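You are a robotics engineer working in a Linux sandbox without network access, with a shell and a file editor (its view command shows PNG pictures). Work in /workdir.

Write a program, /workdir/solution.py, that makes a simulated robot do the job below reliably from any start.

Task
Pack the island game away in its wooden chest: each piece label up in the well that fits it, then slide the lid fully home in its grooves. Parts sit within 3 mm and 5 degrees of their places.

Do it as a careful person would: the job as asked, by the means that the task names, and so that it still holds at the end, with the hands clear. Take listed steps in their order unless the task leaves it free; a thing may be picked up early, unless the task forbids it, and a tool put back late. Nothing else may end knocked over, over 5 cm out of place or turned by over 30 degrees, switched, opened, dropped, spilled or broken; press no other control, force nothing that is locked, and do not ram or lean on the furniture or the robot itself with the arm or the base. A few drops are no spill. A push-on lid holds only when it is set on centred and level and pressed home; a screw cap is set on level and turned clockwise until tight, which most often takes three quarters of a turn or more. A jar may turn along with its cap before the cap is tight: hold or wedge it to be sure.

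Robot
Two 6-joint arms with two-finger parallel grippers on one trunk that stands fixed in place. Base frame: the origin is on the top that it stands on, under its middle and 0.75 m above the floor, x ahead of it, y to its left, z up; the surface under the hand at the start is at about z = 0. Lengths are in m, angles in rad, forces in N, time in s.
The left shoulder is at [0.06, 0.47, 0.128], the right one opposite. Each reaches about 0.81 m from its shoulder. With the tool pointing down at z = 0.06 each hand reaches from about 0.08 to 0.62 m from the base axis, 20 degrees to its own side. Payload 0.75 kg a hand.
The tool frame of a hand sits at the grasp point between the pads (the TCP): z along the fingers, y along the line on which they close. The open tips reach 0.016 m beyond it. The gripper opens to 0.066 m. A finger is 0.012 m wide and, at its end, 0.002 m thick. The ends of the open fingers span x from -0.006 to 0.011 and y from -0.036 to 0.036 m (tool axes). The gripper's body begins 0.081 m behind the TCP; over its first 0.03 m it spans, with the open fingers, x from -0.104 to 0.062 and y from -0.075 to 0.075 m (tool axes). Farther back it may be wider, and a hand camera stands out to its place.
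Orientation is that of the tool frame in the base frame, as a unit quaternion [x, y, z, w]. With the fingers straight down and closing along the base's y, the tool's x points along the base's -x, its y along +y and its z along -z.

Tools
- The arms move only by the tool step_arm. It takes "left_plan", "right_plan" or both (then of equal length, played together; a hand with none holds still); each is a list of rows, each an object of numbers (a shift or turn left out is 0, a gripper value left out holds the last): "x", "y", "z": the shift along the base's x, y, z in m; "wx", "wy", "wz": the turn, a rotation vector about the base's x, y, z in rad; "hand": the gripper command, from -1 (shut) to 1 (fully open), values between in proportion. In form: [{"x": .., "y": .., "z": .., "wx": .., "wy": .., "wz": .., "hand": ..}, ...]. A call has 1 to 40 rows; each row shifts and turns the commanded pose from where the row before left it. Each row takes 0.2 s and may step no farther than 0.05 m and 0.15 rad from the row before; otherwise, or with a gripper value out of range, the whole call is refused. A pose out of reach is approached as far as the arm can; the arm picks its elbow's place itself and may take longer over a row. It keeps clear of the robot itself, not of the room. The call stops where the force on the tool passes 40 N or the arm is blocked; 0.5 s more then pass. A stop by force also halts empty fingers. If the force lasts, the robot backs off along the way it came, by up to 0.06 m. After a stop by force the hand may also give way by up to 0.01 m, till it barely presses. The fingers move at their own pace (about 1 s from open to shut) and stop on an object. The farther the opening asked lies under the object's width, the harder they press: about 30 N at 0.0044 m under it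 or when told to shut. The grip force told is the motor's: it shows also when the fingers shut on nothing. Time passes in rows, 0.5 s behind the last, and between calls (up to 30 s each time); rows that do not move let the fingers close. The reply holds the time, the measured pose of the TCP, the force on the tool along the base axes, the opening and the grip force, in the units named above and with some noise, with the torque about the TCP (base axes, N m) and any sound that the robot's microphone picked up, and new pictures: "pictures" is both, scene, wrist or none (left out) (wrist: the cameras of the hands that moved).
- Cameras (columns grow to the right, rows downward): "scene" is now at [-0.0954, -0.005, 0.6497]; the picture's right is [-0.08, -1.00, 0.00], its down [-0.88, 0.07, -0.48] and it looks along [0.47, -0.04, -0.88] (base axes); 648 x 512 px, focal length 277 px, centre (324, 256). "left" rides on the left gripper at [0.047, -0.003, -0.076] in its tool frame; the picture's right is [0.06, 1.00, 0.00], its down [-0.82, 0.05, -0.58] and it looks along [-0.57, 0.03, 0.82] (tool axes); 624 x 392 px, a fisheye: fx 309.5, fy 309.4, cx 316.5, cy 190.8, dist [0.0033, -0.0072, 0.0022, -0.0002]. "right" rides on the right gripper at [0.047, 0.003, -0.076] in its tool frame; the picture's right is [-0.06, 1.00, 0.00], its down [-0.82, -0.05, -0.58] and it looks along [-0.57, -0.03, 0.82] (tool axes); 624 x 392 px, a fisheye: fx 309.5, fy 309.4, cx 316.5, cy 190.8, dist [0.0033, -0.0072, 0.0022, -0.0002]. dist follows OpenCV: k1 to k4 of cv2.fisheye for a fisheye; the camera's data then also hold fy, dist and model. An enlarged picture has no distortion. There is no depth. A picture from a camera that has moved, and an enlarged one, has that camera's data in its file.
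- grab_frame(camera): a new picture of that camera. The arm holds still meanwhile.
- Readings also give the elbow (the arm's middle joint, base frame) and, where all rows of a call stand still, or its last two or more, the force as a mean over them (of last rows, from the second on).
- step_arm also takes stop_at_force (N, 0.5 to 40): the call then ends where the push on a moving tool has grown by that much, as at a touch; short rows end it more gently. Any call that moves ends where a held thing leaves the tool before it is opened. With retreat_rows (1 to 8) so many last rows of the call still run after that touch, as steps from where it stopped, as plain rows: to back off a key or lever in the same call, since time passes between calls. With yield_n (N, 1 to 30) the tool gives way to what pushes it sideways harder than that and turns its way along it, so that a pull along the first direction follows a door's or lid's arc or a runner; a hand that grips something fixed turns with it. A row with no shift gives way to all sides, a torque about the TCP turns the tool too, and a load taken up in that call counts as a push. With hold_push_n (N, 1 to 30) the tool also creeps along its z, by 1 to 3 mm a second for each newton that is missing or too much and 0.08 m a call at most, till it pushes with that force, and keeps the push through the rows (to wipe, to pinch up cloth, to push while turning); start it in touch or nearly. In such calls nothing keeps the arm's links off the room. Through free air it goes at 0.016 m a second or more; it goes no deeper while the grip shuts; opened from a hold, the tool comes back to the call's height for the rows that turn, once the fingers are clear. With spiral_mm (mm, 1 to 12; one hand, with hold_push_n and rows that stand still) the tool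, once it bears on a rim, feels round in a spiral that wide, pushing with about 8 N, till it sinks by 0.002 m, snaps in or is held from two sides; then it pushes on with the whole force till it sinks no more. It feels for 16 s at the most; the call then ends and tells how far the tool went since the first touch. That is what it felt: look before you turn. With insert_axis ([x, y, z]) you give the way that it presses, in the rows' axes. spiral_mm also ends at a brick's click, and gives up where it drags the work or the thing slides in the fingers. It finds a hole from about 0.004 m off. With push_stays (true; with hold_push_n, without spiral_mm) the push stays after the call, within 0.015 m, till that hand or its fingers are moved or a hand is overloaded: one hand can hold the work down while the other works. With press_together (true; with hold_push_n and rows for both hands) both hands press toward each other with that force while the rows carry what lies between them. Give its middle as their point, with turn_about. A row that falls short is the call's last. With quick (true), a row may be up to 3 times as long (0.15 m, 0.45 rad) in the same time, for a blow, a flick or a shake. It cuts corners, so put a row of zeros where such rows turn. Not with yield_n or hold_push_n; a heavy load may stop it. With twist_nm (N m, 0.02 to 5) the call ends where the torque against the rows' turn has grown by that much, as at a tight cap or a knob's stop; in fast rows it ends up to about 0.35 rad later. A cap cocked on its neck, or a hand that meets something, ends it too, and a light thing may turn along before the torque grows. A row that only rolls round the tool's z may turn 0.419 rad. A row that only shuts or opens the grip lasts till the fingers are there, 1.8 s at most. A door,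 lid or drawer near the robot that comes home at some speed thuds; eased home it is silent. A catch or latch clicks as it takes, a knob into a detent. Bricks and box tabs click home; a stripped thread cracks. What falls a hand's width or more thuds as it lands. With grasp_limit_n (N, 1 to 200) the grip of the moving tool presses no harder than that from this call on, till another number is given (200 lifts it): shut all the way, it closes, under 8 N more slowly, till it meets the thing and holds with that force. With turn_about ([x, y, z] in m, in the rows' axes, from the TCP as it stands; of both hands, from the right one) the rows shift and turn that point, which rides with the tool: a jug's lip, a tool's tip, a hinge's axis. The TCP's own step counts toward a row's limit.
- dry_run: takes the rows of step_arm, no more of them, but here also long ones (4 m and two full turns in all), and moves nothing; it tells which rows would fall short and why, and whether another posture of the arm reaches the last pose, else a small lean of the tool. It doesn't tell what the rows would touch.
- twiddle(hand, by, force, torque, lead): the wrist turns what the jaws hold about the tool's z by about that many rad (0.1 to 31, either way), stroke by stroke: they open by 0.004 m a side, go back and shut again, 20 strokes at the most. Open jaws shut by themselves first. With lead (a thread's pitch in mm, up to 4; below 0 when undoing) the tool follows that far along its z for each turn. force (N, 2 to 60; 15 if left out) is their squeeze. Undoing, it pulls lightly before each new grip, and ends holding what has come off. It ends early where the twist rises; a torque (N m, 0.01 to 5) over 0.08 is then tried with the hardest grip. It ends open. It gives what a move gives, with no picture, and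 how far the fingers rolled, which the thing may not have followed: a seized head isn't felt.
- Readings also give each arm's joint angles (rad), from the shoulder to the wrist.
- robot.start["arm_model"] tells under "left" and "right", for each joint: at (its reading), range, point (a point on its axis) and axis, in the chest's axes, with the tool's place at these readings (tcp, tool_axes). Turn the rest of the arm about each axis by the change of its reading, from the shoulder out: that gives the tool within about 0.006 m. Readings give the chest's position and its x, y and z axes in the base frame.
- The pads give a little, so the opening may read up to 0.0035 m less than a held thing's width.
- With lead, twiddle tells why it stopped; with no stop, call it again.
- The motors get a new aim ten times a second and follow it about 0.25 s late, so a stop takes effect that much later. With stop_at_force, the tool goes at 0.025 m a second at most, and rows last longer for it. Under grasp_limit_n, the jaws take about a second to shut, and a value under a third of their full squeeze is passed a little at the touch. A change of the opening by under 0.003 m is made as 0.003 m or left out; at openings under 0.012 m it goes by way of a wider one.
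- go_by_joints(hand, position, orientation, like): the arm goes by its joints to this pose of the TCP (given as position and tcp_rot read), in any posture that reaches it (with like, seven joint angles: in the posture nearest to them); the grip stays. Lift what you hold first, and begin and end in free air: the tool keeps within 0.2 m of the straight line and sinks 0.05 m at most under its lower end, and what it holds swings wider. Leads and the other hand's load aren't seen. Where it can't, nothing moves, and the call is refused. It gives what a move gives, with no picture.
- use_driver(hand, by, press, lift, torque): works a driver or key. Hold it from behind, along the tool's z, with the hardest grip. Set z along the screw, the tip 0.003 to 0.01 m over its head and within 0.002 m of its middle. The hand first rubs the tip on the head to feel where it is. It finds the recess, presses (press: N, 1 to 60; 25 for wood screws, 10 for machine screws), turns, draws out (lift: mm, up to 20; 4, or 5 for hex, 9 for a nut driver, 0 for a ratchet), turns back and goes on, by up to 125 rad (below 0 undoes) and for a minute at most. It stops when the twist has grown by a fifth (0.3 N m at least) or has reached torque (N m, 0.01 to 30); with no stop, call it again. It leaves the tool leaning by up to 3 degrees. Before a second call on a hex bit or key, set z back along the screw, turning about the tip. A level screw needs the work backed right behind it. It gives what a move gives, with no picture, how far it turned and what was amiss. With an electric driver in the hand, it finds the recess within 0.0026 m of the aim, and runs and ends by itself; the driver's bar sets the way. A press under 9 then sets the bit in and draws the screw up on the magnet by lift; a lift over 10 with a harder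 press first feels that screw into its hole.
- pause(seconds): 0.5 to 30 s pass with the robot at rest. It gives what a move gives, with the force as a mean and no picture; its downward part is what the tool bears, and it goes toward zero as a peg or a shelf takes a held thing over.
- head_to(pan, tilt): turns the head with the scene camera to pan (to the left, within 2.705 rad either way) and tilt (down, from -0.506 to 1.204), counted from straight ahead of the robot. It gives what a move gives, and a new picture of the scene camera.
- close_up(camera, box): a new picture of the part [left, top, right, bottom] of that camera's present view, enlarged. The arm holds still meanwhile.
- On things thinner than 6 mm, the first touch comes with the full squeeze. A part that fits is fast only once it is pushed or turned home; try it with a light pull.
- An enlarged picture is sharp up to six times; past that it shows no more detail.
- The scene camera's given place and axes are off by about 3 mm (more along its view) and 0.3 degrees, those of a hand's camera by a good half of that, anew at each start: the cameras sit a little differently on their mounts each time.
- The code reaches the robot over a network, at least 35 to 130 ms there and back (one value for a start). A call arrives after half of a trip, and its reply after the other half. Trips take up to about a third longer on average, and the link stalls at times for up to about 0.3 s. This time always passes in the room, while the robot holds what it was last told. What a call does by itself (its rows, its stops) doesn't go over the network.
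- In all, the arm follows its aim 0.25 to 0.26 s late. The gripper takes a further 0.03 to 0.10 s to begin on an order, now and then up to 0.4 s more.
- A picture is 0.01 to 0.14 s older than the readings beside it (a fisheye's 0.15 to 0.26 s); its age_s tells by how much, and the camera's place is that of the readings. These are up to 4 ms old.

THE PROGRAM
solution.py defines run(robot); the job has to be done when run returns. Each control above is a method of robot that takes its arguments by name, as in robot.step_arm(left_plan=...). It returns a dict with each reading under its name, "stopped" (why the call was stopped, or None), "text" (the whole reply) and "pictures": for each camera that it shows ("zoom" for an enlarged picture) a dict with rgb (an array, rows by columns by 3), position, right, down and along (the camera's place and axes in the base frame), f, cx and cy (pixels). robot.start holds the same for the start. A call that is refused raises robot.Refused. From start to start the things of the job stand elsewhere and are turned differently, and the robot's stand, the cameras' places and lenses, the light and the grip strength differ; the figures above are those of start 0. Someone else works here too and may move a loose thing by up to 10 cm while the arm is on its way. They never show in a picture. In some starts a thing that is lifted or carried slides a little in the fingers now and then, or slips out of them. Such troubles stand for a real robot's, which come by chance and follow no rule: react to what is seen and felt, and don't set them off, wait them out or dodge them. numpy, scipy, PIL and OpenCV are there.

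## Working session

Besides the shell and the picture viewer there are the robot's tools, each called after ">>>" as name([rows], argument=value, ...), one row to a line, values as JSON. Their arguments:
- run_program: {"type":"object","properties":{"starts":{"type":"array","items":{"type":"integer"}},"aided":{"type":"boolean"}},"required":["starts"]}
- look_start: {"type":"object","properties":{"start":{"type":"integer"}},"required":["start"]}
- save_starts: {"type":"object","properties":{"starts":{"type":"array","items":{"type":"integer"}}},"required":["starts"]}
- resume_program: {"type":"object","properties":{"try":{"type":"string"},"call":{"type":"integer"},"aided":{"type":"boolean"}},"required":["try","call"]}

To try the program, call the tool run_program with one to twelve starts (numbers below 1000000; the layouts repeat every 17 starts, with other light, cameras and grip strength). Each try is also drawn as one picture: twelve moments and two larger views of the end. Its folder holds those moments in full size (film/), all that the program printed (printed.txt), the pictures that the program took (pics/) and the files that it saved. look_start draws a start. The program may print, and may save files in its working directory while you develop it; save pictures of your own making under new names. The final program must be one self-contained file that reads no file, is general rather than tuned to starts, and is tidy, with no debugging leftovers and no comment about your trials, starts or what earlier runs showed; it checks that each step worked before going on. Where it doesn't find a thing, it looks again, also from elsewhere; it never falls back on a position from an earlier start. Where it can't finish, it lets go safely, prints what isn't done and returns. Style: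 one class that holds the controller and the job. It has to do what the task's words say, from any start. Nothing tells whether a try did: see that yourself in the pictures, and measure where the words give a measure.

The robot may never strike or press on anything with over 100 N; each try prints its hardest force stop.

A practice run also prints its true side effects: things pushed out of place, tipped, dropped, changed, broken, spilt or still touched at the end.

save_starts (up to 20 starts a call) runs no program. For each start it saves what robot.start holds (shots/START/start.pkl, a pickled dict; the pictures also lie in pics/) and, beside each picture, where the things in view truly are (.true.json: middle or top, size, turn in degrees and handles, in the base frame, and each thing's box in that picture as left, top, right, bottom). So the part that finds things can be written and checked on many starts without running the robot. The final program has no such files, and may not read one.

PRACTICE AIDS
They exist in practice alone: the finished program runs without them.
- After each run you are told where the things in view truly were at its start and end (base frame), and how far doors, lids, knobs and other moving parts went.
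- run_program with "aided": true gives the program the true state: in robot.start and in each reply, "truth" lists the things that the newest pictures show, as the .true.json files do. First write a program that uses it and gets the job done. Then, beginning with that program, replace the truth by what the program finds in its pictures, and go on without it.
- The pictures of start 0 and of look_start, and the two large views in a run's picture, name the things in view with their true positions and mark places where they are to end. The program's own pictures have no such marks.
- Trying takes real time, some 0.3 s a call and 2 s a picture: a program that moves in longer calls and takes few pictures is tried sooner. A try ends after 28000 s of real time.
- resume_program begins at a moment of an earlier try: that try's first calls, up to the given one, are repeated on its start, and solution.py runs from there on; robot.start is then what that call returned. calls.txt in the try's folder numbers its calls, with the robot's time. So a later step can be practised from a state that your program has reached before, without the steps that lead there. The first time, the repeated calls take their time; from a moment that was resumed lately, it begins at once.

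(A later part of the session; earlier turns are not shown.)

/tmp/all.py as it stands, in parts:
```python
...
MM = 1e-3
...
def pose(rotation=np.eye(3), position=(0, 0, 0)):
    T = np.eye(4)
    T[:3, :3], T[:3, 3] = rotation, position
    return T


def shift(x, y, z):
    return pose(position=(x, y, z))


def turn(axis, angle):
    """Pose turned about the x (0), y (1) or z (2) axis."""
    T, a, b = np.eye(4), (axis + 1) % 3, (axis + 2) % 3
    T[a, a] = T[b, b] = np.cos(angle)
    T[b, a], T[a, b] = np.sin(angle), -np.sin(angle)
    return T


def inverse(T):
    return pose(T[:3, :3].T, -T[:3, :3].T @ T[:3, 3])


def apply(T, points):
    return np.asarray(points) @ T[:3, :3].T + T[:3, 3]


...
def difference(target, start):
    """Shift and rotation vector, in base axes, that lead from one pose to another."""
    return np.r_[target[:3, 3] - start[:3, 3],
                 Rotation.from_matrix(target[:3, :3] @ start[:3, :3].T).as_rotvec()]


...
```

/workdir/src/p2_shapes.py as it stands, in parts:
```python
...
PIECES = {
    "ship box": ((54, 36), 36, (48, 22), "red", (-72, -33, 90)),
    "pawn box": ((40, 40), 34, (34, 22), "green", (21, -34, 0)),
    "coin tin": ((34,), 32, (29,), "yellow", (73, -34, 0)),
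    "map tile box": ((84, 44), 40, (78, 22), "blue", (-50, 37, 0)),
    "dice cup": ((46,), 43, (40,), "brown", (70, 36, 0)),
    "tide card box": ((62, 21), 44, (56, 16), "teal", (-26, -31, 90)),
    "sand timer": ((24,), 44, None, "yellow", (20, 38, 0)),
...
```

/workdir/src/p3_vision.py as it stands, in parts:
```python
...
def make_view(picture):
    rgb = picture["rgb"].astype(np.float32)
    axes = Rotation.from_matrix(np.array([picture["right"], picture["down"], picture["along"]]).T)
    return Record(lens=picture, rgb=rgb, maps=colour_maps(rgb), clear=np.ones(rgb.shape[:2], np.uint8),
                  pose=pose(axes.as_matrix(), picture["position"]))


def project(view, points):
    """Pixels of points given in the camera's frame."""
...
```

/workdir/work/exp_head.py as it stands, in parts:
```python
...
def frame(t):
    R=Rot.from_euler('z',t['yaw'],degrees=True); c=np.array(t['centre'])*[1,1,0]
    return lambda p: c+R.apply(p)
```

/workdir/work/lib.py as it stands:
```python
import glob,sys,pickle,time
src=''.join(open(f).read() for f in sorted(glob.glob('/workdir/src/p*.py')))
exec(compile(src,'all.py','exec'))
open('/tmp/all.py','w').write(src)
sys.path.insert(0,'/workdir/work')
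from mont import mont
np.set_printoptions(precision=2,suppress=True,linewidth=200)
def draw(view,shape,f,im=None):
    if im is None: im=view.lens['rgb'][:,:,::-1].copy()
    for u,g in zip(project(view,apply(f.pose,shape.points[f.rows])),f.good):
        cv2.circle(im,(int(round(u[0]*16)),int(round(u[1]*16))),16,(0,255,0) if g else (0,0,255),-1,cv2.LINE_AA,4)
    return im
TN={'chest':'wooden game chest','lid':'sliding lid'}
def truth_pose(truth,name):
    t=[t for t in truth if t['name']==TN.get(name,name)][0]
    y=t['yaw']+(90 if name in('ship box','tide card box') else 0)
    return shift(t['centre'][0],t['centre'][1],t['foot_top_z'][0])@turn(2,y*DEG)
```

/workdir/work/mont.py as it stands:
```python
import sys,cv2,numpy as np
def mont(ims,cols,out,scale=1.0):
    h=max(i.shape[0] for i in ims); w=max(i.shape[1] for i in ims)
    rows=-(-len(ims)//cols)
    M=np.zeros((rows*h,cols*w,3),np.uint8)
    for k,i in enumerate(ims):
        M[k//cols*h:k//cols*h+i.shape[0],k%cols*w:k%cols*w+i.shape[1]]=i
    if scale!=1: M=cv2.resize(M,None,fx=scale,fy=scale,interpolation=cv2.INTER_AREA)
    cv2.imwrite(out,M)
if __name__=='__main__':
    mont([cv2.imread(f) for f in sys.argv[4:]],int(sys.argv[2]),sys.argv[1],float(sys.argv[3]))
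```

View /workdir/work/a.png

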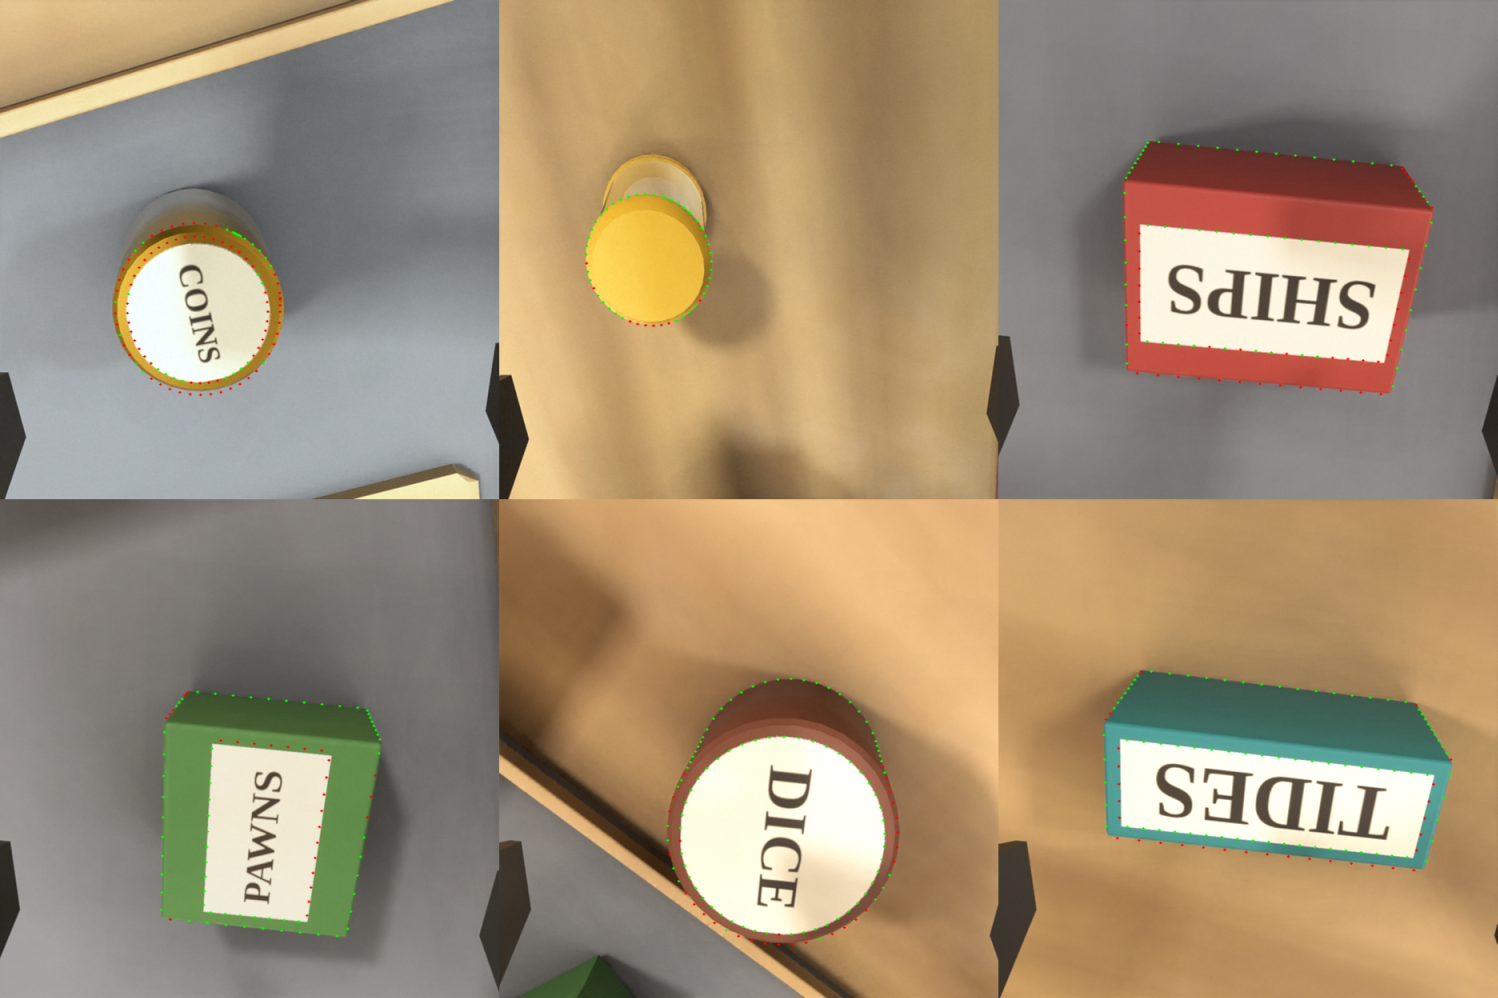

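```bash
cd /workdir && python3 - <<'E'
s=open('src/p2_shapes.py').read()
s=s.replace('(49, 22)','(48, 22)').replace('(35, 22)','(34, 22)').replace('(79, 22)','(78, 22)').replace('(57, 16)','(56, 16)').replace('(41,)','(40,)')
open('src/p2_shapes.py','w').write(s)
E
cat > src/p4_arm.py <<'E'
# ---------------------------------------------------------------- the arms

SHOULDERS = {"left": np.array([0.06, 0.47, 0.128]), "right": np.array([0.06, -0.47, 0.128])}
UPPER_ARM, FOREARM, HAND = np.array([0.05955, 0, 0.3]), 0.3, 0.1998
STRAIGHT = np.arctan2(UPPER_ARM[0], UPPER_ARM[2])
PLAY = np.array([3, 15, 8, 3, 4, 4]) * 1e-3  # how far friction keeps each joint behind its command
DOWN = turn(1, np.pi)
HAND_CAMERA = shift(0.047, 0, -0.076)
FULL_GAP = 0.066

# Cross-sections of a finger in mm: z, x from, x to, y from, y to (y counts from the pad).
FINGER = [(16, -3, 10, 0, 2.5), (-20, -11, 17, 3, 17), (-44, -19, 26, 5, 27), (-56, -23, 37, 6, 30),
          (-81, -23, 37, 6, 30)]
# Blocks of the gripper's body in mm: x from, x to, y from, y to, z from, z to.
BODY = [(-35, 35, -75, 75, -100, -81), (35, 65, -15, 15, -100, -72), (-120, -35, -27, 27, -160, -100),
        (-35, 35, -40, 40, -220, -100)]


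def links(side, q):
    """Poses of the shoulder, the elbow, the wrist and the tool."""
    shoulder = shift(*SHOULDERS[side]) @ turn(2, q[0]) @ turn(1, q[1])
    elbow = shoulder @ shift(*UPPER_ARM) @ turn(1, q[2])
    wrist = elbow @ shift(0, 0, FOREARM) @ turn(2, q[3]) @ turn(1, q[4]) @ turn(2, q[5])
    return shoulder, elbow, wrist, wrist @ shift(0, 0, HAND)


def tool_pose(side, q):
    return links(side, q)[-1]


def solve_joints(side, T):
    """Joint angles, elbow up, for a tool pose or a stack of them; out of reach the arm is straight."""
    R = T[..., :3, :3]
    x, y, z = np.moveaxis(T[..., :3, 3] - HAND * R[..., 2] - SHOULDERS[side], -1, 0)
    upper, radius, swing = np.linalg.norm(UPPER_ARM), np.hypot(x, y), np.arctan2(y, x)
    bend = np.arccos(np.clip((radius ** 2 + z ** 2 - upper ** 2 - FOREARM ** 2) / (2 * upper * FOREARM), -1, 1))
    rise = np.arctan2(radius, z) - np.arctan2(FOREARM * np.sin(bend), upper + FOREARM * np.cos(bend))
    pitch = rise + bend
    ahead = np.stack([np.cos(swing) * np.sin(pitch), np.sin(swing) * np.sin(pitch), np.cos(pitch)], -1)
    across = np.stack([-np.sin(swing), np.cos(swing), 0 * swing], -1)
    M = np.stack([np.cross(across, ahead), across, ahead], -2) @ R
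    sign = np.where(M[..., 0, 2] < 0, -1, 1)
    return np.stack([swing, rise - STRAIGHT, bend + STRAIGHT,
                     np.arctan2(sign * M[..., 1, 2], sign * M[..., 0, 2]),
                     sign * np.arccos(np.clip(M[..., 2, 2], -1, 1)),
                     np.arctan2(sign * M[..., 2, 1], -sign * M[..., 2, 0])], -1)


def strain(q):
    """Cost of a posture: it grows toward the joints' limits and is infinite beyond them."""
    swing, rise, bend, roll, pitch, spin = np.moveaxis(q, -1, 0)
    bend = bend - STRAIGHT
    allowed = ((bend > 0.3) & (bend < 2.75) & (abs(swing) < 2.4) & (rise > -1.2) & (rise < 1.17)
               & (abs(roll) < 1.3) & (abs(pitch) > 0.2) & (pitch < 2.1) & (abs(spin) < 2.8))
    cost = 4 * np.maximum(0.7 - bend, 0) ** 2 + 0.05 * spin ** 2 + 2 * np.maximum(abs(spin) - 2.3, 0) ** 2
    return np.where(allowed, cost + 4 * np.maximum(0.5 - abs(pitch), 0) ** 2, np.inf)


def lattice(low, high, spacing):
    axes = [np.linspace(a, b, int((b - a) / spacing) + 2) for a, b in zip(low, high)]
    return np.array(list(itertools.product(*axes)))


def finger_parts(gap):
    """Points along the edges of the convex parts of both fingers, in the tool frame."""
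    rings = [np.array([(x, y, z) for x in (x0, (x0 + x1) / 2, x1) for y in (y0, y1)]) * MM + (0, gap / 2, 0)
             for z, x0, x1, y0, y1 in FINGER]
    parts = [np.linspace(a, b, 12).reshape(-1, 3) for a, b in zip(rings, rings[1:])]
    return parts + [part * (1, -1, 1) for part in parts]


BODY_PARTS = [lattice(block[::2], block[1::2], 25) * MM for block in BODY]


def hand_points(gap):
    return np.vstack(finger_parts(gap) + BODY_PARTS)


def moved_planes(T, planes):
    normals = planes[:, :3] @ T[:3, :3].T
    return np.c_[normals, planes[:, 3] - normals @ T[:3, 3]]


def clearance(points, blocks):
    """About how far the points stay from the nearest of the convex blocks; below zero they are in it."""
    planes, starts = np.vstack(blocks), np.cumsum([0] + [len(b) for b in blocks[:-1]])
    return np.maximum.reduceat(planes[:, :3] @ points.T + planes[:, 3:], starts).min()


def mask_out(view, parts, margin):
    """Marks convex parts (points in the camera's frame) as standing in front of the room."""
    for points in parts:
        points = points[points[:, 2] > 5 * MM]
        if len(points) > 2:
            hull = cv2.convexHull(np.clip(project(view, points), -4000, 4000).astype(np.int32))
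            cv2.fillConvexPoly(view.clear, hull, 0)
            cv2.polylines(view.clear, [hull], True, 0, 2 * margin + 1)


E
cat > work/t3.py <<'E'
from lib import *
L=pickle.load(open('../runs/005_start1/log.pkl','rb')); ims=[]
for i in (2,4,5,6):
    r=L[i][1]; side=[k for k in r['pictures'] if k!='scene'][0]; v=make_view(r['pictures'][side])
    T=pose(Rotation.from_quat(r[side+'_tcp_rot']).as_matrix(),r[side+'_position'])
    mask_out(v,[apply(inverse(v.pose)@T,p) for p in finger_parts(r[side+'_finger_gap'])],4)
    im=v.lens['rgb'][:,:,::-1].copy(); cv2.drawContours(im,cv2.findContours(v.clear,cv2.RETR_LIST,cv2.CHAIN_APPROX_NONE)[0],-1,(0,255,0),1); ims.append(im)
    q=solve_joints(side,T); print(side,r[side+'_finger_gap'],q,r[side+'_joint angles'],difference(tool_pose(side,q),T)*1e3)
mont(ims,2,'a.png')
E
cd work && python3 t3.py
```

```text
right 0.066 [0.85 0.52 0.68 0.41 2.19 1.06] [0.853, 0.522, 0.0, 0.682, 0.415, 2.189, 1.059] [ 0.  0.  0.  0. -0.  0.]
right 0.046 [0.85 0.52 0.68 0.42 2.19 1.06] [0.853, 0.524, 0.0, 0.681, 0.415, 2.189, 1.059] [ 0. -0.  0.  0. -0. -0.]
right 0.0232 [0.85 0.52 0.68 0.42 2.19 1.06] [0.853, 0.524, 0.0, 0.679, 0.415, 2.19, 1.059] [ 0.  0.  0.  0.  0. -0.]
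right 0.0 [0.85 0.52 0.68 0.41 2.19 1.06] [0.853, 0.525, 0.0, 0.677, 0.415, 2.19, 1.061] [ 0. -0. -0. -0.  0.  0.]
```

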